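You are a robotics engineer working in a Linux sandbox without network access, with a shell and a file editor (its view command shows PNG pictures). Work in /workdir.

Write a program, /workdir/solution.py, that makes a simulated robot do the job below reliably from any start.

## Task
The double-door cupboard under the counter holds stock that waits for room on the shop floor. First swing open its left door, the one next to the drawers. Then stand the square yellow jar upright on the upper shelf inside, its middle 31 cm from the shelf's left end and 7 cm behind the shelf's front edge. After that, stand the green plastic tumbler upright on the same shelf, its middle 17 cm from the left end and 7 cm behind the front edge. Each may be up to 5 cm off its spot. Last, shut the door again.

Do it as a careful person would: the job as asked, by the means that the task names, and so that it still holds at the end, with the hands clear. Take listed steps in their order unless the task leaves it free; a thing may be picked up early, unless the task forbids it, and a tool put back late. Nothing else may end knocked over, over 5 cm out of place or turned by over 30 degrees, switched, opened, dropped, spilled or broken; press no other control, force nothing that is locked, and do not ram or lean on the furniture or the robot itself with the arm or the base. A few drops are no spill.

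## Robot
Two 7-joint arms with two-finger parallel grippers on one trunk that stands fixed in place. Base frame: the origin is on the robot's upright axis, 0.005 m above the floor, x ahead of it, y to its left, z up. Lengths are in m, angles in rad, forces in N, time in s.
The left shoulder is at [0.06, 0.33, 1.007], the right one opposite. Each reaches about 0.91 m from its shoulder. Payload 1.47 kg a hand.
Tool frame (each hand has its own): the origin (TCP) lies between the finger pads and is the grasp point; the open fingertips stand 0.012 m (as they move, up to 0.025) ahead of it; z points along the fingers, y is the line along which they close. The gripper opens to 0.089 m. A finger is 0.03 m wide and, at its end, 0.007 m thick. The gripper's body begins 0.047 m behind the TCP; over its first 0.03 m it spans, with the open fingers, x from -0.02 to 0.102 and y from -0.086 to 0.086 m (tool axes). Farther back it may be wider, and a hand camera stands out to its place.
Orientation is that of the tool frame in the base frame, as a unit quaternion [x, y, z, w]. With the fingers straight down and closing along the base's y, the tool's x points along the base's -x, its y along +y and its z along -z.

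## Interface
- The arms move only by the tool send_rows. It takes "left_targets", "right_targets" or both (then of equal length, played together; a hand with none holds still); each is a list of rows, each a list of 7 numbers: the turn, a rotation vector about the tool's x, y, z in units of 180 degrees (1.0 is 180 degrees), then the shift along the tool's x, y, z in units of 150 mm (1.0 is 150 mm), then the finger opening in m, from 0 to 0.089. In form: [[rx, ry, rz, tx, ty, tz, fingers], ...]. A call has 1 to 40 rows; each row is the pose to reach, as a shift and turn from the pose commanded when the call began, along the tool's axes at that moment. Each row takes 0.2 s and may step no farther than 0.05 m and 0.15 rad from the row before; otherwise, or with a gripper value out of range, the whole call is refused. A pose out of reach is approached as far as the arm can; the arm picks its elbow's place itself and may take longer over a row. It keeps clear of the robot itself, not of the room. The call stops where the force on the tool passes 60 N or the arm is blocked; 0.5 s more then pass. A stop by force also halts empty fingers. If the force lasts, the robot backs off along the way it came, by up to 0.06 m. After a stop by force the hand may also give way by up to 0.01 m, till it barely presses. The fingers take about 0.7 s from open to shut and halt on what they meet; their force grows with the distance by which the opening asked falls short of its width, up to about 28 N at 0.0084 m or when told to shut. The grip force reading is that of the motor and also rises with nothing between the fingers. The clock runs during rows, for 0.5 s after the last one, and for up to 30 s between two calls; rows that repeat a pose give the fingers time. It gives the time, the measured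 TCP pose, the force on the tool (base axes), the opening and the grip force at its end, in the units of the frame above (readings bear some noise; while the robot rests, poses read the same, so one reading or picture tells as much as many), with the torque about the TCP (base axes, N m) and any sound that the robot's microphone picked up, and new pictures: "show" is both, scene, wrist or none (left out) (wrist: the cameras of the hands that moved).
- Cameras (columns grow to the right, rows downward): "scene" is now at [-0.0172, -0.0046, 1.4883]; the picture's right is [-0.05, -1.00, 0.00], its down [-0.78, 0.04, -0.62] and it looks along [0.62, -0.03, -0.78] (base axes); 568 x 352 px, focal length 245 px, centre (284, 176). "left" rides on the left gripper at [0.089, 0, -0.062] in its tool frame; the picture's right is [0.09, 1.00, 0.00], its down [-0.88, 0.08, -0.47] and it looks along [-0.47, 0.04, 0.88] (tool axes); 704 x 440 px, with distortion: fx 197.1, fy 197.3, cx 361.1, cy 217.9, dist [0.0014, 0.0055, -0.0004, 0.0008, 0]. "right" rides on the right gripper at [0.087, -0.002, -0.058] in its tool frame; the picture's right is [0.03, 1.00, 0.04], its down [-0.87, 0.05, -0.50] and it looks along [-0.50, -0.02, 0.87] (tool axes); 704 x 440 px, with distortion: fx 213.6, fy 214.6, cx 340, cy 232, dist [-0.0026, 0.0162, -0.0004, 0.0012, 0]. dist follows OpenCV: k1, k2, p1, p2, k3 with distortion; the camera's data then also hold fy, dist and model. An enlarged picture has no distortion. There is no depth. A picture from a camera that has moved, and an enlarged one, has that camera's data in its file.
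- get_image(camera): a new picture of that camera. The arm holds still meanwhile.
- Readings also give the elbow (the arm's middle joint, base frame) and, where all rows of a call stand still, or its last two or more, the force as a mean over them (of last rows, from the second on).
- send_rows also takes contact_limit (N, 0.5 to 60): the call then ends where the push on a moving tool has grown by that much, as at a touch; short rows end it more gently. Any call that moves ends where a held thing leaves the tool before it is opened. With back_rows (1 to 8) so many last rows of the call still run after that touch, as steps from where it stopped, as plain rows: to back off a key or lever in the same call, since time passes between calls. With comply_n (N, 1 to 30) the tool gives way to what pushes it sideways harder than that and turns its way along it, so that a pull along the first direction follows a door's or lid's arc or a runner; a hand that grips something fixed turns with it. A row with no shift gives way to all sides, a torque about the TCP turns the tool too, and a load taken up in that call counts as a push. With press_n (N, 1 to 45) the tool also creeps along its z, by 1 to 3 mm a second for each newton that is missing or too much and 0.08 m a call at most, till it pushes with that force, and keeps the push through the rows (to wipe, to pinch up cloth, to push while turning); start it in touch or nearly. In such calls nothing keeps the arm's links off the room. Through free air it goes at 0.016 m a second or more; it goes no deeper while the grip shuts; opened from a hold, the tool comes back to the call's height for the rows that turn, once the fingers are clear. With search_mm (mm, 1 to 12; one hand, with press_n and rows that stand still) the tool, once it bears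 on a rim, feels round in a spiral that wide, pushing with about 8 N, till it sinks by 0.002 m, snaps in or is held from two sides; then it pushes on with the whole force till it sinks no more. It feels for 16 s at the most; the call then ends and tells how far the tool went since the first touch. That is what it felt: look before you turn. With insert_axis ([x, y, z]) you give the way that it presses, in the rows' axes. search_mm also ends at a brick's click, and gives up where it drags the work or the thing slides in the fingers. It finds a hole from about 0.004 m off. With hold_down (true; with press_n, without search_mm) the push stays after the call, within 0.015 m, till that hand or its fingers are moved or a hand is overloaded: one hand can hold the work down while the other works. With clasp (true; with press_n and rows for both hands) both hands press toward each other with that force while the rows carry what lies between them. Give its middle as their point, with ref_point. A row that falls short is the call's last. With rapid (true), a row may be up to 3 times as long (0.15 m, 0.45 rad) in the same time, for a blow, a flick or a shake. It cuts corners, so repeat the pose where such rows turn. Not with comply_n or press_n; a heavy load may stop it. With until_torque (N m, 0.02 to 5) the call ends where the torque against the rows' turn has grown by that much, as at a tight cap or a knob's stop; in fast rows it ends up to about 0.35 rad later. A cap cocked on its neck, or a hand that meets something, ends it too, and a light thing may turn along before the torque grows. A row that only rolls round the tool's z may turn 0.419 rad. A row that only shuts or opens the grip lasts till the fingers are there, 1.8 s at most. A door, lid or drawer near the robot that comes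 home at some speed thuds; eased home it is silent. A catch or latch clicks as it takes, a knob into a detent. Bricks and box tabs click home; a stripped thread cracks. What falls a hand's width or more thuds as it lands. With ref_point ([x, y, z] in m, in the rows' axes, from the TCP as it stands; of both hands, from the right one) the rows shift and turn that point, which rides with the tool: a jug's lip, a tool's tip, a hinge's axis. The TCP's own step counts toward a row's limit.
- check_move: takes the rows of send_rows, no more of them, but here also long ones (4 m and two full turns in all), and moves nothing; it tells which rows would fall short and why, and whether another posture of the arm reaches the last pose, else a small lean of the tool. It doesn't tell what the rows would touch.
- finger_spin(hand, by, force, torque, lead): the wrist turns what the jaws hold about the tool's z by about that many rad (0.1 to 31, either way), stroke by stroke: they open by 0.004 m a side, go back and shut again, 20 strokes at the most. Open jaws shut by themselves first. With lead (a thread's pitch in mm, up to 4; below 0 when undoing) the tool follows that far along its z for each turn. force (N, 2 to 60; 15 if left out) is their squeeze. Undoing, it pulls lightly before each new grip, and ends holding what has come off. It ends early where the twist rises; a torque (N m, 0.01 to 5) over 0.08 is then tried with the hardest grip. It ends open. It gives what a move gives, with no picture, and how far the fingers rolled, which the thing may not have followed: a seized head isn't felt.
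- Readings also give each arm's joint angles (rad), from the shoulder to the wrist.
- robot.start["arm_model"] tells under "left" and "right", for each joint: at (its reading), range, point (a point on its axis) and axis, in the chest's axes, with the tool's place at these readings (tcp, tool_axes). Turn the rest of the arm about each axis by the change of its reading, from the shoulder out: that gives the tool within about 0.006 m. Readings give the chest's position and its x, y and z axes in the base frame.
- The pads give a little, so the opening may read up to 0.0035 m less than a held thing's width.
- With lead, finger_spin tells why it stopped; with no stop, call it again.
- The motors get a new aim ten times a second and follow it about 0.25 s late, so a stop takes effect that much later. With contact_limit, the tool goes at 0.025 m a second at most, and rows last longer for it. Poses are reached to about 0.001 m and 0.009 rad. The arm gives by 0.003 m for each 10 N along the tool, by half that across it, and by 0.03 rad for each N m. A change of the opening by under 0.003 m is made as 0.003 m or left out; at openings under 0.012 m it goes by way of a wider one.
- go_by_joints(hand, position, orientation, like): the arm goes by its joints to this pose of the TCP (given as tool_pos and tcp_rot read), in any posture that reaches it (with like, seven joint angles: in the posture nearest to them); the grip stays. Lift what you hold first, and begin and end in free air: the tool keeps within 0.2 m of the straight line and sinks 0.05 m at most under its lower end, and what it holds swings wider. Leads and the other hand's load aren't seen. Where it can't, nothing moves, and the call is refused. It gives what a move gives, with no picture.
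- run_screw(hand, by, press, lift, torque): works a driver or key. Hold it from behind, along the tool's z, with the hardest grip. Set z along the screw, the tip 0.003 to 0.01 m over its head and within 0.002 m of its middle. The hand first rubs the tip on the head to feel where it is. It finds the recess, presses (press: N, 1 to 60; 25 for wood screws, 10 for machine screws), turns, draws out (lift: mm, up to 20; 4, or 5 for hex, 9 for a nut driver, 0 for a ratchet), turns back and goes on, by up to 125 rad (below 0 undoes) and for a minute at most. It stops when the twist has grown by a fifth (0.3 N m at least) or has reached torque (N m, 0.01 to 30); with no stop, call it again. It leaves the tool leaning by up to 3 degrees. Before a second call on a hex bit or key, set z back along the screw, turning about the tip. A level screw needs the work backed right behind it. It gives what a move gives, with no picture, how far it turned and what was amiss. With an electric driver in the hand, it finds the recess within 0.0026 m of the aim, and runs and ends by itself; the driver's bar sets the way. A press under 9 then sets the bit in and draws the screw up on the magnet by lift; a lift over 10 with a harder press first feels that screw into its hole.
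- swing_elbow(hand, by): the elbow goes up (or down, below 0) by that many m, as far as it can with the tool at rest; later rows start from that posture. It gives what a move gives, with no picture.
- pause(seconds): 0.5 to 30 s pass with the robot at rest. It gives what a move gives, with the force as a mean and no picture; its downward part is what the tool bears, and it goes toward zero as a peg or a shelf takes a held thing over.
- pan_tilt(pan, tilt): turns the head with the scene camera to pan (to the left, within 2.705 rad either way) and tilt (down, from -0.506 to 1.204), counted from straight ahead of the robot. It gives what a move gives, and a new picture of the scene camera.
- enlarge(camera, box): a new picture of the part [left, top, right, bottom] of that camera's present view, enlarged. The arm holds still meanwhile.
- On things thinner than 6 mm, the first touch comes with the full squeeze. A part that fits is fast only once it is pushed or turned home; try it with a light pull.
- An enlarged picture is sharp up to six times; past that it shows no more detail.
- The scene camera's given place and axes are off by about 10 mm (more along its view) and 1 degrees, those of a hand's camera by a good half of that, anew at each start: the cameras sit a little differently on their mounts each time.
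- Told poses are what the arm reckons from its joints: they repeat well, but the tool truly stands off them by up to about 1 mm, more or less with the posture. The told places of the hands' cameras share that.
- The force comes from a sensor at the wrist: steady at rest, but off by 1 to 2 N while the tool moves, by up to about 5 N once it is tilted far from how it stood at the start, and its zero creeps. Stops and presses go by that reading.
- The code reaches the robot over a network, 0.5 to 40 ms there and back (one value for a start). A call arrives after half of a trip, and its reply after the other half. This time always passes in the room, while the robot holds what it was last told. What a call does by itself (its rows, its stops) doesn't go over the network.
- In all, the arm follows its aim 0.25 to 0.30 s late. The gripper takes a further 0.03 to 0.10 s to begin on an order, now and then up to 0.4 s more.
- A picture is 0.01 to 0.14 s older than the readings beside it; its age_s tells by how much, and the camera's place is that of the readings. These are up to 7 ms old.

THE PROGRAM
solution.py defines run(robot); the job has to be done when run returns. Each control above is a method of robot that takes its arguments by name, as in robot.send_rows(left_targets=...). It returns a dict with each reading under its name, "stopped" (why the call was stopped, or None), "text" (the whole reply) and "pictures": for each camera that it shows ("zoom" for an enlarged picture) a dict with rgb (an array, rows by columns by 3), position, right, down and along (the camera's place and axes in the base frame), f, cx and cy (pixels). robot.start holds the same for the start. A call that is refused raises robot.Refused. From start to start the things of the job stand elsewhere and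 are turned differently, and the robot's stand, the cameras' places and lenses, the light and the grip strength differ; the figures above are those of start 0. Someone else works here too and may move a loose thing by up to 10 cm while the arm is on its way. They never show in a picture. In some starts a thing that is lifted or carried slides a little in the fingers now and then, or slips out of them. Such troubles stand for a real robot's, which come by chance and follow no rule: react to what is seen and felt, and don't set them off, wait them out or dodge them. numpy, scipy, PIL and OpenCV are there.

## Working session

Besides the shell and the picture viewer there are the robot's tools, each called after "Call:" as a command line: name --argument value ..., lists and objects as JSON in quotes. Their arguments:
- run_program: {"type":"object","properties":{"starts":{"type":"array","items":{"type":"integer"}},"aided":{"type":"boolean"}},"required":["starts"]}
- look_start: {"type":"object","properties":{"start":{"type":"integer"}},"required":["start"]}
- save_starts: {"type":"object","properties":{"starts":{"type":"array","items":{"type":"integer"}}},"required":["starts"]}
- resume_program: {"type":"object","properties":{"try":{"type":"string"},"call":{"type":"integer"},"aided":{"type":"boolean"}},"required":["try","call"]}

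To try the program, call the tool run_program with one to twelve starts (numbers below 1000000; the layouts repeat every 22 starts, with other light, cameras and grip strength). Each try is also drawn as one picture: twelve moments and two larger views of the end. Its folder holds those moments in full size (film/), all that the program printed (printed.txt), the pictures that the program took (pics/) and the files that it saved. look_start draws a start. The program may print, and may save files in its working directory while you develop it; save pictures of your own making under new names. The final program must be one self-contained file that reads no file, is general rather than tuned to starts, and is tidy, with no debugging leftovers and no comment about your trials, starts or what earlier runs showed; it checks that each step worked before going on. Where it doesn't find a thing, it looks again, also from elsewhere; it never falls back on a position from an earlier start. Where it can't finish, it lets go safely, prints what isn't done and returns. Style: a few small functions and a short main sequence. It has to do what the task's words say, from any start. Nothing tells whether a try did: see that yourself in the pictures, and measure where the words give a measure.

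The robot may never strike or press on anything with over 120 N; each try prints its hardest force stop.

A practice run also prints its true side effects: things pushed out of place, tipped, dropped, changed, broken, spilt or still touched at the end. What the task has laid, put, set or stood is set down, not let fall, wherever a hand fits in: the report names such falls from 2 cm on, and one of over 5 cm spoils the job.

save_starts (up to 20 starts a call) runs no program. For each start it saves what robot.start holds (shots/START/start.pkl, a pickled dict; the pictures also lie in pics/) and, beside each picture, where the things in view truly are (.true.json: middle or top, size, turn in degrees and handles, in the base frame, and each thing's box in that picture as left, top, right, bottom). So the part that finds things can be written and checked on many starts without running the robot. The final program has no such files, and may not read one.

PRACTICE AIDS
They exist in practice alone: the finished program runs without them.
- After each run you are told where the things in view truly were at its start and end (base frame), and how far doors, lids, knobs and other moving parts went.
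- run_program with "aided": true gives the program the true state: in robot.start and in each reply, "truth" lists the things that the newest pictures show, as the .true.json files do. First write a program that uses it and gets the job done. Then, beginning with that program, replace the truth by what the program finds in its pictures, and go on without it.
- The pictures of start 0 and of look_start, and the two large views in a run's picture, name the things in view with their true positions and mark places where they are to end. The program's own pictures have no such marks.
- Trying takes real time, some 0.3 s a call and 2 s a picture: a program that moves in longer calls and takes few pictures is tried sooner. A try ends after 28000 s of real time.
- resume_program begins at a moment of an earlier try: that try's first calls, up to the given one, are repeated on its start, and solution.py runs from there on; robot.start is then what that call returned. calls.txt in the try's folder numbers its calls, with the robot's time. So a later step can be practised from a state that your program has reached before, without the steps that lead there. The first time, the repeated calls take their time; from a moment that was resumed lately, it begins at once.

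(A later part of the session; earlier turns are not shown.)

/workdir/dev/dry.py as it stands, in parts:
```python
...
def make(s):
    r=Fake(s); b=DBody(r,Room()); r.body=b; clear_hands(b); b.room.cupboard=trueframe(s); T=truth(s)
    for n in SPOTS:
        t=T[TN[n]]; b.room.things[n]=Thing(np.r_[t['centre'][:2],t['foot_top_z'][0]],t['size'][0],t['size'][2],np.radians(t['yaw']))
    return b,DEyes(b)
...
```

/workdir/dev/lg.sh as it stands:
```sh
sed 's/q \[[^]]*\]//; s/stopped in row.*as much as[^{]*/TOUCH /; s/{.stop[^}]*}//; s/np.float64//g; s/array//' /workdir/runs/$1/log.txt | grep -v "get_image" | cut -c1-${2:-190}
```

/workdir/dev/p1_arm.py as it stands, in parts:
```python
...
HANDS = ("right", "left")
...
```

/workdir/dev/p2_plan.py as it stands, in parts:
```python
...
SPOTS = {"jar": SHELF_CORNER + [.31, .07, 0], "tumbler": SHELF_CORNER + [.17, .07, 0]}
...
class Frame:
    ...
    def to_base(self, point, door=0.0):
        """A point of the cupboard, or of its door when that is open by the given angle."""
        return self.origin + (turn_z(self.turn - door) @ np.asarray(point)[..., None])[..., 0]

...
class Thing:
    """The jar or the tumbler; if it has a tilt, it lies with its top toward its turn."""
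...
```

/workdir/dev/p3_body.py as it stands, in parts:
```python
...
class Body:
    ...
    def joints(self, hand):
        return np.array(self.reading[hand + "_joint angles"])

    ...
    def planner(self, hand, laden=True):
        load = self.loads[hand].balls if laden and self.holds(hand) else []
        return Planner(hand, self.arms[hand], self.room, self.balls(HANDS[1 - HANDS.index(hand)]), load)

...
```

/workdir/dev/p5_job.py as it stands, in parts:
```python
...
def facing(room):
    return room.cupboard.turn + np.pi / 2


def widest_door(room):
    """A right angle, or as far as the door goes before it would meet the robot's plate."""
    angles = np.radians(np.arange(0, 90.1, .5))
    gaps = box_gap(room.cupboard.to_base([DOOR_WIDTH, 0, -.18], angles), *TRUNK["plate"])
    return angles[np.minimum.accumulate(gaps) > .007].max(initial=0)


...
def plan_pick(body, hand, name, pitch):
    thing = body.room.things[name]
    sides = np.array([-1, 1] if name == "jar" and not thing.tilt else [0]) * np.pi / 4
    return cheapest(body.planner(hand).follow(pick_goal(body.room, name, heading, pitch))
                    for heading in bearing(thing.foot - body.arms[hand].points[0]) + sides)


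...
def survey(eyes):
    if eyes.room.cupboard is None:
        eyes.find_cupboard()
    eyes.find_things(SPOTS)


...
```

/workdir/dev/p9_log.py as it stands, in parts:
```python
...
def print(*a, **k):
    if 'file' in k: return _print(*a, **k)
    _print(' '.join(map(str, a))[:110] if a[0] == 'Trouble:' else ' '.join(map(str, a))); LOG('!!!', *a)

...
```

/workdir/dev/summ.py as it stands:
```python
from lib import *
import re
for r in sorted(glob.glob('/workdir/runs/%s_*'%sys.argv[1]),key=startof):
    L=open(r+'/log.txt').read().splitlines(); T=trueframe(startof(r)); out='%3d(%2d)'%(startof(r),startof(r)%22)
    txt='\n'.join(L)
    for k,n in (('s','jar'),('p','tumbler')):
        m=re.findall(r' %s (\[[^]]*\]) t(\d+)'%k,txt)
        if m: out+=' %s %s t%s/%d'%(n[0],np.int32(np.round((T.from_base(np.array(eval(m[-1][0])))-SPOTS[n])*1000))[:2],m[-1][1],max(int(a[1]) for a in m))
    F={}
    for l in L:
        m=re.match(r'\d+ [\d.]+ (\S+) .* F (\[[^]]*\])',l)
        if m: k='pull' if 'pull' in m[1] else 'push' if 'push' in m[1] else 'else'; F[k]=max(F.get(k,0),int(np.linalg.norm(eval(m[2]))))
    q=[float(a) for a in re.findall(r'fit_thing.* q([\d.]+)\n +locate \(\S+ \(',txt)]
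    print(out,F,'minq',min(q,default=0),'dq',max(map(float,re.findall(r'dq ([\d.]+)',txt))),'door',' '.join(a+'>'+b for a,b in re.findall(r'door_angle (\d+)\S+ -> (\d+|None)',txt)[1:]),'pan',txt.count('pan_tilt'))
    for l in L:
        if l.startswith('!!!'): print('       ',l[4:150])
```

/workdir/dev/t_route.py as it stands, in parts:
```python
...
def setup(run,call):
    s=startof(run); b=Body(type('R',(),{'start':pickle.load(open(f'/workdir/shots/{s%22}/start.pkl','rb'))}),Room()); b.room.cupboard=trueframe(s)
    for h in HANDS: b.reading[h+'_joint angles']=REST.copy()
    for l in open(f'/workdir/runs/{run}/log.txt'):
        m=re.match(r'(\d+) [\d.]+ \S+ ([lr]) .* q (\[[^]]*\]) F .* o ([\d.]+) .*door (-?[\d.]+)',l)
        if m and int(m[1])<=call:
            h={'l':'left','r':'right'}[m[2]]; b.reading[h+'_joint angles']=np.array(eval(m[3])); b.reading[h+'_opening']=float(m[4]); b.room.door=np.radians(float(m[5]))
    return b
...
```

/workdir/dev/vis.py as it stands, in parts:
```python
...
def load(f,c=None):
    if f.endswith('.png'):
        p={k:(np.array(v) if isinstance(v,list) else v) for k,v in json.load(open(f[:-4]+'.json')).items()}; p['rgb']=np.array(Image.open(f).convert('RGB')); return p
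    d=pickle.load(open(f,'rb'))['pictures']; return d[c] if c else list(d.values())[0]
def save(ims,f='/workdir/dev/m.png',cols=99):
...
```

Call:
run_program --starts '[0,3,5,9,18,20]' --aided true

```text
start 0: the program ran to its end; ended at 432 s after 220 calls; force stops 0; side effects: none; picture: runs/014_start0/film.png
truly, at the start (base frame, m): left double base unit door middle [0.615, -0.09, 0.506], turned to 0.0 degrees (shut 0.0, open 108.0); square jar middle [0.698, -0.315, 0.954], turned -97.0 degrees; plastic tumbler middle [0.695, 0.005, 0.948], turned -4.0 degrees
truly, at the end (base frame, m): left double base unit door middle [0.615, -0.09, 0.506], turned to -0.0 degrees (shut 0.0, open 108.0); square jar middle [0.703, -0.204, 0.574], turned -93.0 degrees; plastic tumbler middle [0.714, -0.062, 0.568], turned -46.0 degrees
truly, parts that move: left double base unit door turns from 0 (shut) to 108 (open) degrees: 0 at the start, 0 to 73.7 on the way, -0 at the end; right double base unit door turns from 0 (shut) to 108 (open) degrees: 0 at the start, 0 to 0 on the way, 0 at the end; shop scale tare button slides from 0 (shut) to 2 (open) mm: -0 at the start, -0 to -0 on the way, -0 at the end
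Trouble: the jar is no longer where it was
Trouble: DEV laid the jar down
Trouble: DEV laid the tumbler down

start 3: the program ran to its end; ended at 378 s after 189 calls; force stops 0; side effects: none; picture: runs/014_start3/film.png
truly, at the start (base frame, m): left double base unit door middle [0.665, -0.261, 0.511], turned to 0.0 degrees (shut 0.0, open 108.0); square jar middle [0.681, -0.632, 0.961], turned 65.0 degrees; plastic tumbler middle [0.735, -0.416, 0.953], turned 169.0 degrees
truly, at the end (base frame, m): left double base unit door middle [0.665, -0.261, 0.511], turned to -0.0 degrees (shut 0.0, open 108.0); square jar middle [0.667, -0.406, 0.581], turned 49.0 degrees; top double base unit shelf top [0.734, -0.62, 0.521], turned -131.0 degrees; plastic tumbler middle [0.758, -0.3, 0.573], turned 180.0 degrees
truly, parts that move: left double base unit door turns from 0 (shut) to 108 (open) degrees: 0 at the start, 0 to 90.2 on the way, -0 at the end; right double base unit door turns from 0 (shut) to 108 (open) degrees: 0 at the start, 0 to 0 on the way, 0 at the end; shop scale tare button slides from 0 (shut) to 2 (open) mm: -0 at the start, -0 to -0 on the way, -0 at the end
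Trouble: DEV laid the jar down
Trouble: stopped (right hand): the held thing left the tool; the commanded pose is now the measured one

start 5: the program ran to its end; ended at 438 s after 221 calls; force stops 0; side effects: none; picture: runs/014_start5/film.png
truly, at the start (base frame, m): left double base unit door middle [0.648, -0.224, 0.509], turned to 0.0 degrees (shut 0.0, open 108.0); square jar middle [0.622, -0.502, 0.958], turned -142.0 degrees; plastic tumbler middle [0.797, -0.138, 0.952], turned 119.0 degrees
truly, at the end (base frame, m): left double base unit door middle [0.648, -0.224, 0.509], turned to -0.0 degrees (shut 0.0, open 108.0); square jar middle [0.641, -0.368, 0.578], turned 138.0 degrees; top double base unit shelf top [0.703, -0.585, 0.519], turned -133.0 degrees
truly, parts that move: left double base unit door turns from 0 (shut) to 108 (open) degrees: 0 at the start, 0 to 90.1 on the way, -0 at the end; right double base unit door turns from 0 (shut) to 108 (open) degrees: 0 at the start, 0 to 0 on the way, 0 at the end; shop scale tare button slides from 0 (shut) to 2 (open) mm: -0 at the start, -0 to -0 on the way, -0 at the end; top drawer slides from 0 (shut) to 475 (open) mm: 0 at the start, 0 to 0 on the way, 0 at the end
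Trouble: DEV laid the jar down
Trouble: the jar is no longer where it was
Trouble: DEV laid the tumbler down
Trouble: the tumbler is no longer where it was

start 9: the program ran to its end; ended at 397 s after 174 calls; force stops 0; side effects: none; picture: runs/014_start9/film.png
truly, at the start (base frame, m): left double base unit door middle [0.68, -0.045, 0.515], turned to 0.0 degrees (shut 0.0, open 108.0); square jar middle [0.88, -0.255, 0.965], turned -103.0 degrees; plastic tumbler middle [0.844, 0.137, 0.96], turned -9.0 degrees
truly, at the end (base frame, m): left double base unit door middle [0.441, 0.163, 0.515], turned to 89.9 degrees (shut 0.0, open 108.0); square jar middle [0.854, -0.141, 0.585], turned -83.0 degrees; top double base unit shelf top [0.974, -0.262, 0.524], turned -88.0 degrees; plastic tumbler middle [0.844, 0.137, 0.96], turned -9.0 degrees
truly, parts that move: left double base unit door turns from 0 (shut) to 108 (open) degrees: 0 at the start, 0 to 89.9 on the way, 89.9 at the end; right double base unit door turns from 0 (shut) to 108 (open) degrees: 0 at the start, 0 to 0 on the way, 0 at the end; shop scale tare button slides from 0 (shut) to 2 (open) mm: -0 at the start, -0 to -0 on the way, -0 at the end
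Trouble: the jar is no longer where it was
Trouble: DEV laid the jar down
Trouble: neither hand reaches the jar
Trouble: neither hand reaches the jar
Trouble: neither hand reaches the jar
Trouble: neither hand reaches the jar
Not done: stand the jar on the shelf; stand the tumbler on the shelf; shut the door

start 18: the program ran to its end; ended at 478 s after 248 calls; force stops 0; side effects: none; picture: runs/014_start18/film.png
truly, at the start (base frame, m): left double base unit door middle [0.58, 0.161, 0.513], turned to 0.0 degrees (shut 0.0, open 108.0); square jar middle [0.714, -0.235, 0.963], turned 165.0 degrees; plastic tumbler middle [0.785, 0.022, 0.961], turned 86.0 degrees
truly, at the end (base frame, m): left double base unit door middle [0.58, 0.161, 0.513], turned to -0.0 degrees (shut 0.0, open 108.0); square jar middle [0.667, 0.045, 0.583], turned 88.0 degrees; top double base unit shelf top [0.852, -0.083, 0.522], turned -94.0 degrees; plastic tumbler middle [0.668, 0.186, 0.581], turned 122.0 degrees
truly, parts that move: left double base unit door turns from 0 (shut) to 108 (open) degrees: 0 at the start, 0 to 60.4 on the way, -0 at the end; right double base unit door turns from 0 (shut) to 108 (open) degrees: 0 at the start, 0 to 0 on the way, 0 at the end; shop scale tare button slides from 0 (shut) to 2 (open) mm: -0 at the start, -0 to -0 on the way, -0 at the end; top drawer slides from 0 (shut) to 475 (open) mm: 0 at the start, 0 to 0 on the way, 0 at the end
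Trouble: stopped in row 7 (left hand): the held thing left the tool; the commanded pose is now the measured on
Trouble: stopped in row 7 (right hand): the held thing left the tool; the commanded pose is now the measured o
Trouble: stopped (right hand): the held thing left the tool; the commanded pose is now the measured one
Trouble: DEV laid the jar down
Trouble: DEV laid the tumbler down

start 20: the program ran to its end; ended at 460 s after 232 calls; force stops 0; side effects: none; picture: runs/014_start20/film.png
truly, at the start (base frame, m): left double base unit door middle [0.618, 0.377, 0.511], turned to 0.0 degrees (shut 0.0, open 108.0); square jar middle [0.813, 0.112, 0.958], turned -124.0 degrees; plastic tumbler middle [0.915, 0.259, 0.957], turned -99.0 degrees
truly, at the end (base frame, m): left double base unit door middle [0.618, 0.377, 0.511], turned to -0.0 degrees (shut 0.0, open 108.0); square jar middle [0.722, 0.276, 0.578], turned 93.0 degrees; plastic tumbler middle [0.697, 0.414, 0.577], turned -90.0 degrees
truly, parts that move: left double base unit door turns from 0 (shut) to 108 (open) degrees: 0 at the start, 0 to 69.2 on the way, -0 at the end; right double base unit door turns from 0 (shut) to 108 (open) degrees: 0 at the start, 0 to 0 on the way, 0 at the end; shop scale tare button slides from 0 (shut) to 2 (open) mm: -0 at the start, -0 to -0 on the way, -0 at the end
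Trouble: DEV laid the jar down
Trouble: stopped in row 1 (left hand): the held thing left the tool; the commanded pose is now the measured on
```

```bash
cd /workdir/dev && python3 summ.py 014 | cut -c1-170; f(){ sh lg.sh $1 420 | sed 's/ door [0-9.]*//; s/stow\///; s/the held thing.*one/LEFT/'; }; echo; f 014_start9 | sed 's/ p \[.*//' | awk '/DEV/{f=1} f' | grep -v "follow\|fit_thing tumbler\|locate ('tumb" | head -60 | tail -32| cut -c1-170; for s in 3 18 20; do echo == $s; f 014_start$s | grep -E "^[0-9]" | grep -B2 -A1 "LEFT\|left the tool" | sed 's/stopped.*pose is[^[]* s /LEFT s /' | cut -c1-200; done
```

```text
  0( 0) j [2 0] t0/91 t [-1  2] t0/87 {'else': 4, 'pull': 7, 'push': 3} minq 0.18 dq 0.07 door 58>58 72>73 72>73 0>0 pan 0
        Trouble: the jar is no longer where it was
        Trouble: DEV laid the jar down
        Trouble: DEV laid the tumbler down
  3( 3) j [1 2] t0/92 t [1 0] t0/101 {'else': 3, 'pull': 11, 'push': 4} minq 0.25 dq 0.22 door 90>89 90>89 0>0 pan 0
        Trouble: DEV laid the jar down
        Trouble: stopped (right hand): the held thing left the tool; the commanded pose is now the measured one
  5( 5) j [ 2 -1] t0/90 t [2 1] t0/87 {'else': 3, 'pull': 8, 'push': 2} minq 0.15 dq 0.46 door 90>89 90>89 0>0 pan 0
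        Trouble: DEV laid the jar down
        Trouble: the jar is no longer where it was
        Trouble: DEV laid the tumbler down
        Trouble: the tumbler is no longer where it was
  9( 9) j [-6 77] t0/90 t [-144   75] t0/0 {'else': 6, 'pull': 10} minq 0.12 dq 0.07 door 90>89 pan 8
        Trouble: the jar is no longer where it was
        Trouble: DEV laid the jar down
        Trouble: neither hand reaches the jar
        Trouble: neither hand reaches the jar
        Trouble: neither hand reaches the jar
        Trouble: neither hand reaches the jar
        Not done: stand the jar on the shelf; stand the tumbler on the shelf; shut the door
 18(18) j [3 0] t0/89 t [ 2 -9] t0/99 {'else': 7, 'pull': 10, 'push': 1} minq 0.19 dq 0.96 door 35>36 59>60 59>60 0>0 pan 0
        Trouble: stopped in row 7 (left hand): the held thing left the tool; the commanded pose is now the measured one
        Trouble: stopped in row 7 (right hand): the held thing left the tool; the commanded pose is now the measured one
        Trouble: stopped (right hand): the held thing left the tool; the commanded pose is now the measured one
        Trouble: DEV laid the jar down
        Trouble: DEV laid the tumbler down
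 20(20) j [1 2] t0/90 t [  2 -13] t0/87 {'else': 5, 'pull': 14, 'push': 0} minq 0.19 dq 0.07 door 69>69 69>69 0>0 pan 2
        Trouble: DEV laid the jar down
        Trouble: stopped in row 1 (left hand): the held thing left the tool; the commanded pose is now the measured one

    fit_thing jar [ 0.782 -0.366  0.943] q0.72
    fit_thing jar [ 0.884 -0.375  0.943] q1.00
    fit_thing jar [ 0.782 -0.364  0.943] q0.57
    fit_thing jar [ 0.78  -0.372  0.943] q0.49
    fit_thing jar [ 0.885 -0.364  0.943] q0.68
    locate ('jar', (([ 0.884, -0.375,  0.943]), (0.0781), (0.1219), (175.3))) 5.9s
93 195.1 pick_up/trace/glide r [0.8023, -0.3677, 0.9873]  F [0.4, -0.4, -0.7] o 0.0884 0.2    s [0.823, -0.37, 0.943] t89
94 197.4 pick_up/trace/glide r [0.8028, -0.3685, 0.9519]  F [0.4, -0.3, -0.7] o 0.0884 0.1    s [0.823, -0.37, 0.943] t89
    fit_thing jar [ 0.806 -0.37   0.904] q0.23
    fit_thing jar [1.169 0.196 0.904] q0.24
    fit_thing jar [1.171 0.243 0.904] q0.22
    fit_thing jar [1.183 0.23  0.904] q0.26
    fit_thing jar [ 0.873 -0.325  0.943] q0.46
    fit_thing jar [ 0.883 -0.382  0.943] q0.88
    fit_thing jar [ 0.784 -0.381  0.943] q0.35
    fit_thing jar [ 0.883 -0.381  0.943] q0.86
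    fit_thing jar [ 1.176 -0.23   0.943] q0.18
    locate ('jar', (([ 0.883, -0.382,  0.943]), (0.0782), (0.122), (171.5))) 6.5s
96 204.3 pick_up/grasp/set_fingers r [0.8027, -0.3684, 0.9525]  F [0.7, -0.2, -0.9] o 0.0784 27.2    s [0.823, -0.37, 0.943] t89
97 206.2 pick_up/trace/glide r [0.8015, -0.3682, 1.0218]  F [0.5, -0.5, -3.9] o 0.0784 28.0    s [0.822, -0.37, 1.013] t90
    route ('right', 5) 0.6s
98 208.1 put_down/travel/trace/glide r [0.77, -0.3265, 1.0191]  F [0.4, -0.3, -3.5] o 0.0784 27.7    s [0.79, -0.331, 1.009] t87
99 209.4 put_down/travel/trace/glide r [0.7355, -0.3001, 1.0153]  F [0.3, -0.2, -3.5] o 0.0784 27.3    s [0.754, -0.308, 1.005] t85
100 210.7 put_down/travel/trace/glide r [0.6956, -0.2853, 1.0107]  F [0.3, -0.1, -3.4] o 0.0784 27.8    s [0.712, -0.296, 0.999] t83
101 211.8 put_down/travel/trace/go r [0.6962, -0.2858, 1.0109]  F [0.4, 0.0, -3.7] o 0.0784 27.4  dq 0.01   s [0.713, -0.297, 1.0] t83
102 212.9 put_down/travel/trace/glide r [0.6545, -0.2811, 1.0076]  F [0.4, 0.0, -3.2] o 0.0784 28.0    s [0.668, -0.295, 0.996] t82
103 214.1 put_down/travel/trace/glide r [0.6134, -0.2837, 1.0036]  F [0.4, -0.2, -3.2] o 0.0784 27.4    s [0.624, -0.3, 0.992] t81
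104 215.4 put_down/travel/trace/glide r [0.5648, -0.263, 0.9575]  F [0.1, 0.1, -3.1] o 0.0784 28.2    s [0.57, -0.272, 0.928] t45
105 216.4 put_down/travel/trace/go r [0.5661, -0.2641, 0.958]  F [0.5, -0.2, -3.1] o 0.0784 27.5  dq 0.01   s [0.571, -0.273, 0.929] t45
106 217.8 put_down/travel/trace/glide r [0.5672, -0.2409, 0.8997]  F [0.4, -0.2, -2.9] o 0.0784 28.6    s [0.571, -0.247, 0.87] t38
107 219.0 put_down/travel/trace/glide r [0.5592, -0.2234, 0.8446]  F [0.4, -0.4, -3.4] o 0.0784 28.0    s [0.562, -0.227, 0.814] t33
108 220.1 put_down/travel/trace/glide r [0.5451, -0.2138, 0.7924]  F [0.5, -0.5, -3.4] o 0.0784 27.6    s [0.548, -0.216, 0.762] t28
== 3
123 248.0 put_down/travel/trace/glide r [0.6674, -0.5373, 1.0246]  F [-0.6, -1.1, -0.6] o 0.0762 27.9    s [0.667, -0.406, 0.581] t0 p [0.664, -0.529, 1.001] t44
124 249.0 put_down/travel/trace/glide r [0.6378, -0.5462, 1.035]  F [-0.6, -0.1, -0.1] o 0.0755 0.0    s [0.667, -0.406, 0.581] t0 p [0.684, -0.568, 0.959] t86
125 249.6 put_down/travel/trace/go r [0.6369, -0.5459, 1.0346]  F [-0.4, -0.9, 0.1] o 0.0139 2.8  dq 0.18 LEFT s [0.667, -0.406, 0.581] t0 p [0.699, -0.603, 0.936] t86
126 252.0 clear_hands/travel/go r [0.4586, -0.3614, 1.1691]  F [-0.1, -0.6, -0.5] o 0.0 22.4  dq 0.01   s [0.667, -0.406, 0.581] t0 p [0.699, -0.602, 0.936] t86
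== 18
58 112.3 pick_up/trace/glide l [0.7055, -0.2309, 0.9842]  F [-0.6, 0.1, -0.5] o 0.0887 0.0    s [0.714, -0.235, 0.963] t0 p [0.785, 0.022, 0.961] t0
60 115.0 pick_up/grasp/set_fingers l [0.7054, -0.231, 0.9845]  F [-0.3, -0.2, 0.1] o 0.0815 28.3    s [0.714, -0.235, 0.963] t0 p [0.785, 0.022, 0.961] t0
61 117.1 pick_up/trace/glide l [0.7057, -0.2319, 1.0542]  F [-0.4, 0.0, 0.0] o 0.0307 3.3  stopped in row 7 (left hand): the held thing left the tool; the commanded p  s [0.716, -0.237, 0.963] t0 p [0
62 118.0 clear_hands/travel/go r [0.4243, -0.3302, 1.1901]  F [-0.2, 0.0, 0.0] o 0.0887 0.1  dq 0.03   s [0.716, -0.237, 0.963] t0 p [0.785, 0.022, 0.961] t0
--
77 149.8 pick_up/trace/glide r [0.7138, -0.2471, 0.9847]  F [0.0, -0.1, -0.1] o 0.0887 0.0    s [0.716, -0.237, 0.963] t0 p [0.785, 0.022, 0.961] t0
79 153.4 pick_up/grasp/set_fingers r [0.7137, -0.247, 0.9847]  F [-0.2, -0.2, 0.0] o 0.0815 28.1    s [0.716, -0.237, 0.963] t0 p [0.785, 0.022, 0.961] t0
80 155.8 pick_up/trace/glide r [0.7137, -0.2462, 1.054]  F [0.2, -0.1, 0.0] o 0.0487 3.2  stopped in row 7 (right hand): the held thing left the tool; the commanded   s [0.705, -0.224, 0.963] t0 p [0.
81 156.8 clear_hands/travel/go r [0.714, -0.2462, 1.0539]  F [0.2, -0.2, -0.1] o 0.0 22.7  dq 0.96 LEFT s [0.705, -0.224, 0.963] t0 p [0.785, 0.022, 0.961] t0
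82 159.0 clear_hands/travel/go r [0.6645, -0.2568, 1.0639]  F [-0.1, -0.2, -0.1] o 0.0 22.5  dq 0.01   s [0.678, -0.232, 0.963] t0 p [0.785, 0.022, 0.961] t0
== 20
165 332.8 put_down/travel/trace/glide l [0.7498, 0.2204, 1.0106]  F [0.4, 0.7, -0.3] o 0.0744 22.7    s [0.722, 0.276, 0.578] t0 p [0.745, 0.242, 0.996] t71
166 333.9 put_down/travel/trace/glide l [0.7082, 0.216, 1.0054]  F [0.4, 0.1, -0.1] o 0.0732 0.0    s [0.722, 0.276, 0.578] t0 p [0.742, 0.245, 0.956] t87
167 334.8 put_down/trace/glide l [0.709, 0.2169, 1.0038]  F [0.5, 0.3, 0.0] o 0.0 17.4  stopped in row 1 (left hand): the held thing left the tool; the commanded p  s [0.722, 0.276, 0.578] t0 p [0.755
168 337.7 clear_hands/travel/go l [0.4796, 0.3097, 1.1615]  F [0.2, -0.2, 0.4] o 0.0 17.9  dq 0.00   s [0.722, 0.276, 0.578] t0 p [0.756, 0.243, 0.934] t86
```

```bash
cd /workdir/dev && f(){ sh lg.sh $1 420 | sed 's/ door [0-9.]*//; s/stow\///'; }; f 014_start9 | sed 's/ p \[.*//' | awk '/^108 /{f=1} f' | grep -v "follow\|tumbler" | head -24 | cut -c1-170; grep -E "^(11[2-9]|12[0-3]) " ../runs/014_start9/log.txt | grep -o "^[0-9]*\| q \[[^]]*\]\| s \[[^]]*\] t[0-9]*" | paste -s | sed 's/\t\([0-9]\)/\n\1/g'; grep -E "^8[0-4] " ../runs/014_start18/log.txt | cut -c1-130
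python3 - <<'E'
from t_route import *
b=setup('014_start18',81); q0=b.joints('right'); q1=setup('014_start18',82).joints('right')
b.room.things['jar']=Thing(np.array([.705,-.224,.902]),.08,.122,np.radians(-15))
P=b.planner('right'); t,a,g=P.survey(np.linspace(q0,q1,9),0); print(np.c_[t,g.min(1),g.argmin(1)])
E
```

```text
108 220.1 put_down/travel/trace/glide r [0.5451, -0.2138, 0.7924]  F [0.5, -0.5, -3.4] o 0.0784 27.6    s [0.548, -0.216, 0.762] t28
109 221.2 put_down/travel/trace/go r [0.546, -0.2134, 0.793]  F [0.5, -0.3, -3.3] o 0.0784 27.6  dq 0.02   s [0.549, -0.215, 0.762] t28
110 222.4 put_down/travel/trace/glide r [0.5705, -0.1923, 0.756]  F [0.8, -0.2, -3.5] o 0.0784 27.7    s [0.577, -0.191, 0.724] t20
111 223.5 put_down/travel/trace/glide r [0.5892, -0.1839, 0.7208]  F [0.6, -0.3, -3.8] o 0.0784 27.8    s [0.599, -0.181, 0.689] t14
112 225.0 put_down/travel/trace/glide r [0.6029, -0.182, 0.6881]  F [0.9, -0.6, -3.9] o 0.0784 27.9    s [0.616, -0.179, 0.657] t11
113 226.1 put_down/travel/trace/glide r [0.6316, -0.1786, 0.6811]  F [0.4, -0.3, -4.5] o 0.0784 28.1    s [0.649, -0.176, 0.653] t11
114 227.4 put_down/travel/trace/glide r [0.653, -0.1751, 0.6775]  F [0.4, 0.1, -4.9] o 0.0784 28.0    s [0.675, -0.173, 0.652] t17
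115 228.6 put_down/travel/trace/glide r [0.6666, -0.1703, 0.6801]  F [-0.1, -0.1, -5.6] o 0.0784 27.9    s [0.692, -0.168, 0.659] t26
116 229.6 put_down/travel/trace/go r [0.6659, -0.1705, 0.6791]  F [0.0, -0.1, -5.4] o 0.0784 28.5  dq 0.03   s [0.691, -0.168, 0.658] t26
117 230.7 put_down/travel/trace/glide r [0.6685, -0.1618, 0.6871]  F [-0.5, -0.1, -6.1] o 0.0784 28.2    s [0.697, -0.158, 0.671] t35
118 235.8 put_down/put_down/trace/glide r [0.7677, -0.15, 0.6516]  F [-0.4, 0.1, -5.9] o 0.0784 28.2    s [0.796, -0.147, 0.635] t35
119 241.2 put_down/lower/shift/glide r [0.7681, -0.1508, 0.6116]  F [-0.5, 0.2, -4.7] o 0.0784 28.1  TOUCH 
120 242.3 put_down/lower/shift/glide r [0.7678, -0.1508, 0.6116]  F [-0.7, 0.1, -3.9] o 0.0784 27.8  TOUCH 
121 243.5 put_down/put_down/set_fingers r [0.7683, -0.1507, 0.6114]  F [-0.4, 0.1, -2.8] o 0.0888 0.0    s [0.854, -0.141, 0.585] t0
122 247.0 put_down/put_down/trace/glide r [0.688, -0.1591, 0.6451]  F [-0.5, 0.2, -2.8] o 0.0888 0.0    s [0.854, -0.141, 0.585] t0
    fit_thing jar [ 0.856 -0.141  0.524] q0.99
    locate ('jar', (([ 0.856, -0.141,  0.524]), (0.0769), (0.1213), (7.4))) 0.8s
    route ('right', 3) 0.5s
124 249.8 travel/go r [0.5825, -0.1875, 0.7092]  F [-0.6, -0.2, -2.0] o 0.0888 0.1  dq 0.01   s [0.854, -0.141, 0.585] t0
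125 251.9 travel/go r [0.5276, -0.2569, 0.9578]  F [0.1, 0.1, -1.9] o 0.0888 0.0  dq 0.03   s [0.854, -0.141, 0.585] t0
126 253.7 travel/go r [0.4236, -0.3299, 1.1902]  F [-0.4, 0.1, -2.8] o 0.0888 0.1  dq 0.03   s [0.854, -0.141, 0.585] t0
    fit_thing jar [0.905 0.395 0.904] q0.19
    fit_thing jar [1.085 0.178 0.904] q0.35
    fit_thing jar [0.91  0.441 0.943] q0.47
112	 q [0.31, 0.72, -0.03, 2.2, 0.07, -0.24, -0.39]	 s [0.616, -0.179, 0.657] t11
113	 q [0.34, 0.84, -0.04, 2.13, 0.16, -0.44, -0.3]	 s [0.649, -0.176, 0.653] t11
114	 q [0.36, 0.97, -0.02, 2.05, 0.25, -0.66, -0.22]	 s [0.675, -0.173, 0.652] t17
115	 q [0.36, 1.09, 0.01, 1.98, 0.29, -0.87, -0.14]	 s [0.692, -0.168, 0.659] t26
116	 q [0.49, 1.09, -0.16, 1.99, 0.24, -0.85, 0.04]	 s [0.691, -0.168, 0.658] t26
117	 q [0.48, 1.2, -0.12, 1.92, 0.26, -1.06, 0.11]	 s [0.697, -0.158, 0.671] t35
118	 q [0.43, 1.45, -0.16, 1.38, 0.27, -0.78, 0.08]	 s [0.796, -0.147, 0.635] t35
119	 q [0.44, 1.61, -0.17, 1.2, 0.33, -0.77, 0.06]	 s [0.797, -0.147, 0.595] t36
120	 q [0.44, 1.61, -0.17, 1.2, 0.33, -0.77, 0.06]	 s [0.796, -0.147, 0.595] t36
121	 q [0.43, 1.6, -0.16, 1.21, 0.32, -0.76, 0.07]	 s [0.854, -0.141, 0.585] t0
122	 q [0.46, 1.36, -0.12, 1.72, 0.28, -1.03, 0.1]	 s [0.854, -0.141, 0.585] t0
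123	 s [0.854, -0.141, 0.585] t0
80 155.8 stow/pick_up/trace/glide r [0.7137, -0.2462, 1.054] q [-1.0, 1.2, 1.51, 1.42, -0.16, 1.02, -1.26] F [0.2, -0.1, 0.0] o 0.
81 156.8 clear_hands/travel/go r [0.714, -0.2462, 1.0539] q [-1.0, 1.2, 1.51, 1.42, -0.16, 1.02, -1.26] F [0.2, -0.2, -0.1] o 0.0 
82 159.0 clear_hands/travel/go r [0.6645, -0.2568, 1.0639] q [-0.79, 0.23, 0.96, 1.74, -0.1, 0.87, -0.81] F [-0.1, -0.2, -0.1] o 0
83 161.3 clear_hands/travel/go r [0.4236, -0.3302, 1.1906] q [-0.0, -1.1, 0.0, 2.75, 0.0, 0.4, 0.0] F [0.1, -0.4, 0.1] o 0.0 22.7 
84 162.9 clear_hands/set_fingers r [0.4238, -0.3301, 1.1908] q [-0.0, -1.1, 0.0, 2.75, 0.0, 0.4, 0.0] F [0.0, -0.2, -0.1] o 0.0887
[[ 0.715 -0.251  1.051  0.007 34.   ]
 [ 0.707 -0.232  1.042 -0.003 34.   ]
 [ 0.699 -0.22   1.034 -0.013 34.   ]
 [ 0.692 -0.215  1.028 -0.02  34.   ]
 [ 0.686 -0.215  1.024 -0.024 34.   ]
 [ 0.681 -0.221  1.025 -0.024 35.   ]
 [ 0.675 -0.231  1.032 -0.018 35.   ]
 [ 0.67  -0.244  1.043 -0.007 35.   ]
 [ 0.663 -0.259  1.061  0.011 35.   ]]
```

```bash
cd /workdir/dev && cat slides.py | head -30; for r in 009 010 011 012; do python3 summ.py $r 2>/dev/null | grep -o "^ *[0-9]*(.*t[0-9]*/[0-9]* " | sed 's/\[[^]]*\]//g' | tr '\n' ';'; echo; done
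```

```text
import re,sys,pickle
exec(open('/workdir/dev/p1_arm.py').read())
st=pickle.load(open('/workdir/shots/0/start.pkl','rb')); arms={h[0]:Arm(st,h) for h in HANDS}
for f in sys.argv[1:]:
    out=[];last=None
    for l in open(f+'/log.txt'):
        m=re.match(r'(\d+) ([\d.]+) (\S+) ([lr]) (\[.*?\]) q (\[.*?\]) F (\[.*?\]) o ([\d.]+) ([\d.]+)',l)
        if not m: continue
        p=np.array(eval(m[5]));o=float(m[8]);g=float(m[9]);R=arms[m[4]].forward(np.array(eval(m[6])))[1][0]
        if (g>5 and o>.03) or 'left the tool' in l:
            c=[(np.linalg.norm(np.array(eval(c))-p),n,np.array(eval(c))-p,t) for n,c,t in re.findall(r' ([sp]) (\[.*?\]) t(\d+)',l)]
            if not c: continue
            _,n,d,t=min(c,key=lambda x:x[0]); v=np.array([d@np.cross(UP,R[:,1]),d@R[:,1],d[2]])*1000
            if n!=last: out.append(f'\n   {n} g{g} o{o} Fz{eval(m[7])[2]}:'); last=n; pv=v+99
            if np.abs(v-pv).max()>2.5 or 'left the' in l: out.append('[#%s %s fwd%d lat%d z%d t%s o%s%s]'%(m[1],m[3].split('/')[-2],*np.round(v),t,o,' LOST' if 'left the' in l else '')); pv=v
        else: last=None
    print(f.split('/')[-1],' '.join(out))
  0( 0) j  t0/1 t  t0/1 ;  1( 1) j  t0/0 t  t0/0 ;  2( 2) j  t0/1 t  t0/3 ;  3( 3) j  t0/2 t  t0/4 ;  5( 5) j  t0/2 t  t0/1 ;  6( 6) j  t0/1 t  t0/1 ;  7( 7) j  t0/0 t  t0/0 ;  8( 8) j  t2/2 t  t0/0 ;  9( 9) j  t0/2 t  t0/1 ; 11(11) j  t0/1 t  t0/0 ;
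 12(12) j  t0/0 t  t0/0 ; 18(18) j  t0/0 t  t0/0 ; 20(20) j  t0/0 t  t0/0 ; 26( 4) j  t0/0 t  t0/0 ;
 13(13) j  t0/0 t  t0/0 ; 14(14) j  t0/5 t  t0/1 ; 15(15) j  t0/4 t  t0/1 ; 16(16) j  t0/0 t  t0/1 ;
  0( 0) j  t0/0 t  t0/0 ;  1( 1) j  t0/3 t  t0/0 ;  7( 7) j  t0/0 t  t0/1 ;  8( 8) j  t0/0 t  t0/1 ; 12(12) j  t0/1 t  t0/2 ; 17(17) j  t0/0 t  t0/1 ; 18(18) j  t0/3 t  t87/87 ; 19(19) j  t0/1 t  t0/2 ; 20(20) j  t0/0 t  t0/1 ; 21(21) j  t0/1 t  t0/1 ;
```

```bash
cd /workdir/dev && python3 - <<'E'
from lib import *
from vis import load
ims=[]
for f in ('014_start9/v123_right','012_start18/v081_left'):
    ims.append(np.uint8(np.clip(load(f'/workdir/runs/{f}.pkl')['rgb']*1.5,0,255)))
save(ims)
E
cat > t7.py <<'E'
from dry import *
for s in (0,1,6,9,10,18,20):
  for n in SPOTS:
    out=''
    for off in ([0,0,0],[0,.045,0],[0,.08,0],[.045,0,0],[-.045,0,0]):
        b,e=make(s); room=b.room; room.door=widest_door(room); C=room.cupboard
        room.things['jar']=replace(room.things['jar'],foot=C.to_base(SPOTS['jar']),turn=facing(room))
        room.things[n]=replace(room.things[n],foot=C.to_base(SPOTS[n]+off))
        p=next(filter(None,(plan_pick(b,h,n,p) for p in (.45,.3,.1) for h in HANDS)),None)
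        out+=' %s'%(p and '%s%.2f(%.1f)'%(p.hand[0],p.goal.pitch,p.cost))
    print(s,n,out,flush=True)
E
python3 t7.py
```

```text
0 jar  r0.45(0.2) r0.45(0.2) r0.45(1.0) None r0.45(0.2)
0 tumbler  r0.45(0.3) r0.30(1.8) None None r0.45(0.2)
1 jar  r0.45(0.2) r0.45(0.2) None None r0.45(0.3)
1 tumbler  r0.45(0.7) l0.45(0.4) None None r0.45(0.3)
6 jar  r0.45(0.3) r0.45(0.8) None None r0.45(0.4)
6 tumbler  r0.45(0.7) None None None r0.45(0.8)
9 jar  r0.45(0.3) r0.45(0.5) None None r0.45(0.3)
9 tumbler  r0.45(0.6) None None None r0.45(0.6)
10 jar  r0.45(0.6) None None None r0.45(0.7)
10 tumbler  l0.45(0.6) None None None l0.45(0.7)
18 jar  r0.45(0.7) l0.45(0.3) None None r0.45(0.6)
18 tumbler  None None None None l0.45(0.3)
20 jar  l0.45(0.2) l0.45(0.2) l0.45(0.8) None l0.45(0.2)
20 tumbler  None l0.45(1.7) None None l0.45(0.2)
```

View /workdir/dev/m.png

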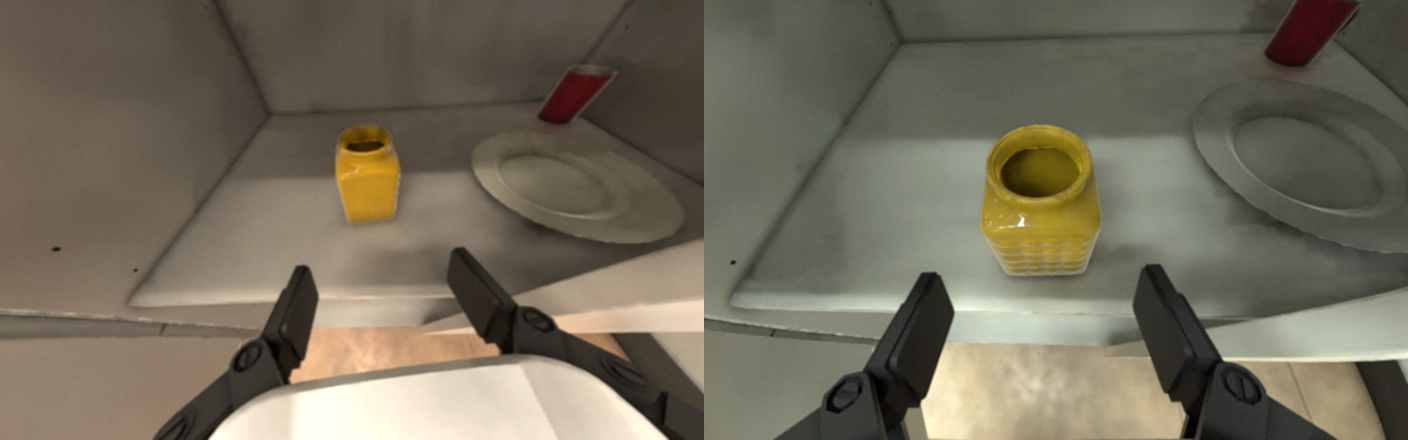

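```bash
cd /workdir/dev; wc -l p*.py; cat build.sh; cat p1_arm.py
```

```text
   89 p1_arm.py
  261 p2_plan.py
  125 p3_body.py
  376 p4_eyes.py
   23 p4_truth.py
  324 p5_job.py
   17 p8_tip.py
   56 p9_log.py
 1271 total
cd /workdir/dev; cat p1_arm.py p2_plan.py p3_body.py p4_eyes.py p5_job.py $1 > ../solution.py; python3 -m py_compile ../solution.py; wc -l ../solution.py
"""Open the cupboard's left door, stand the jar and the tumbler on the upper shelf, shut the door.

Cupboard frame: the origin is on the left door's hinge, level with the counter top;
x runs to the right along the front, y into the cupboard, z up.
"""
from dataclasses import dataclass, replace

import cv2
import numpy as np
from scipy.interpolate import interp1d
from scipy.ndimage import gaussian_filter, map_coordinates, maximum_filter, maximum_filter1d, median_filter
from scipy.optimize import least_squares
from scipy.spatial.transform import Rotation

HANDS = ("right", "left")
UP = np.array([0.0, 0.0, 1.0])
OPEN = 0.089

# The arm's links as capsules: (joints that move it, one end, other end, radius),
# measured from the shoulder with the arm folded as in FOLDED.
FOLDED = np.array([0, 0, 0, np.pi, 0, 0, 0])
LINKS = [
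    (0, (0, 0, -.24), (0, 0, -.13), .060),
    (1, (0, 0, -.06), (0, -.01, -.005), .055),
    (2, (0, .075, 0), (0, .075, .11), .050),
    (2, (0, 0, .115), (0, 0, .17), .048),
    (3, (0, 0, .235), (.052, .005, .293), .046),
    (4, (.052, -.07, .293), (.13, -.065, .235), .043),
    (4, (.13, 0, .23), (.13, 0, .115), .043),
    (5, (.13, -.02, .065), (.13, -.055, .025), .036),
    (5, (.13, -.06, -.015), (.13, -.06, -.05), .042),
    (6, (.13, 0, -.05), (.17, 0, -.05), .045),
    (6, (.206, 0, -.04), (.206, 0, -.12), .043),
]
# The gripper's body and camera as balls in the tool frame: (x, y, z, radius).
PALM = [(0, 0, -.135, .044), (0, .02, -.10, .038), (0, -.02, -.10, .038), (0, .022, -.068, .025),
        (0, -.022, -.068, .025), (.055, 0, -.105, .016), (.089, 0, -.068, .024)]


def turn_z(angle):
    return Rotation.from_rotvec(np.multiply.outer(angle, UP)).as_matrix()


def unit(v):
    return v / np.linalg.norm(v, axis=-1, keepdims=True)


def bearing(offset):
    return np.arctan2(offset[1], offset[0])


def finger_balls(opening):
    """Both fingers as balls in the tool frame, the two tips last."""
    half, ahead = opening / 2, .013 * (1 - (opening / OPEN) ** 2)
    finger = [(half + .024, ahead - .06, .02), (half + .006, ahead - .028, .017),
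              (half + .002, ahead - .001, .015)]
    return [(0, side * y, z, r) for y, z, r in finger for side in (1, -1)]


class Arm:
    """Kinematics and shape of one arm, for many postures at once."""

    def __init__(self, start, hand):
        model, chest = start["arm_model"][hand], np.array(start["chest position"])
        self.low, self.high = np.array(model["range"]).T
        self.zero, self.axes = np.array(model["at"]), unit(np.array(model["axis"]))
        self.points = model["point"] + chest
        self.tcp, self.tool = model["tcp"] + chest, np.array(model["tool_axes"]).T
        self.signs = np.array([-1, 1, -1, 1, -1, 1, -1]) if hand == "left" else np.ones(7)
        mirror = [1, self.signs[0], 1]
        rot, shift = (a[0] for a in self.frames(FOLDED[None]))
        balls = [(k, rot[k].T @ (self.points[0] + p * mirror - shift[k]), r) for k, a, b, r in LINKS
                 for p in np.linspace(a, b, 2 + int(np.linalg.norm(np.subtract(a, b)) / .06))]
        self.link, self.centres, self.radii = (np.array(column) for column in zip(*balls))

    def frames(self, q):
        turns = Rotation.from_rotvec(((q - self.zero)[..., None] * self.axes).reshape(-1, 3))
        turns = turns.as_matrix().reshape(-1, 7, 3, 3)
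        rot, shift = [np.tile(np.eye(3), (len(q), 1, 1))], [np.zeros((len(q), 3))]
        for k, point in enumerate(self.points):
            rot.append(rot[k] @ turns[:, k])
            shift.append(shift[k] + (rot[k] - rot[k + 1]) @ point)
        return np.stack(rot, 1), np.stack(shift, 1)

    def forward(self, q):
        """The tool's position and axes, and the centres of the links' balls."""
        rot, shift = self.frames(np.atleast_2d(q))
        centres = np.einsum("nbij,bj->nbi", rot[:, self.link], self.centres) + shift[:, self.link]
        return rot[:, 7] @ self.tcp + shift[:, 7], rot[:, 7] @ self.tool, centres
```

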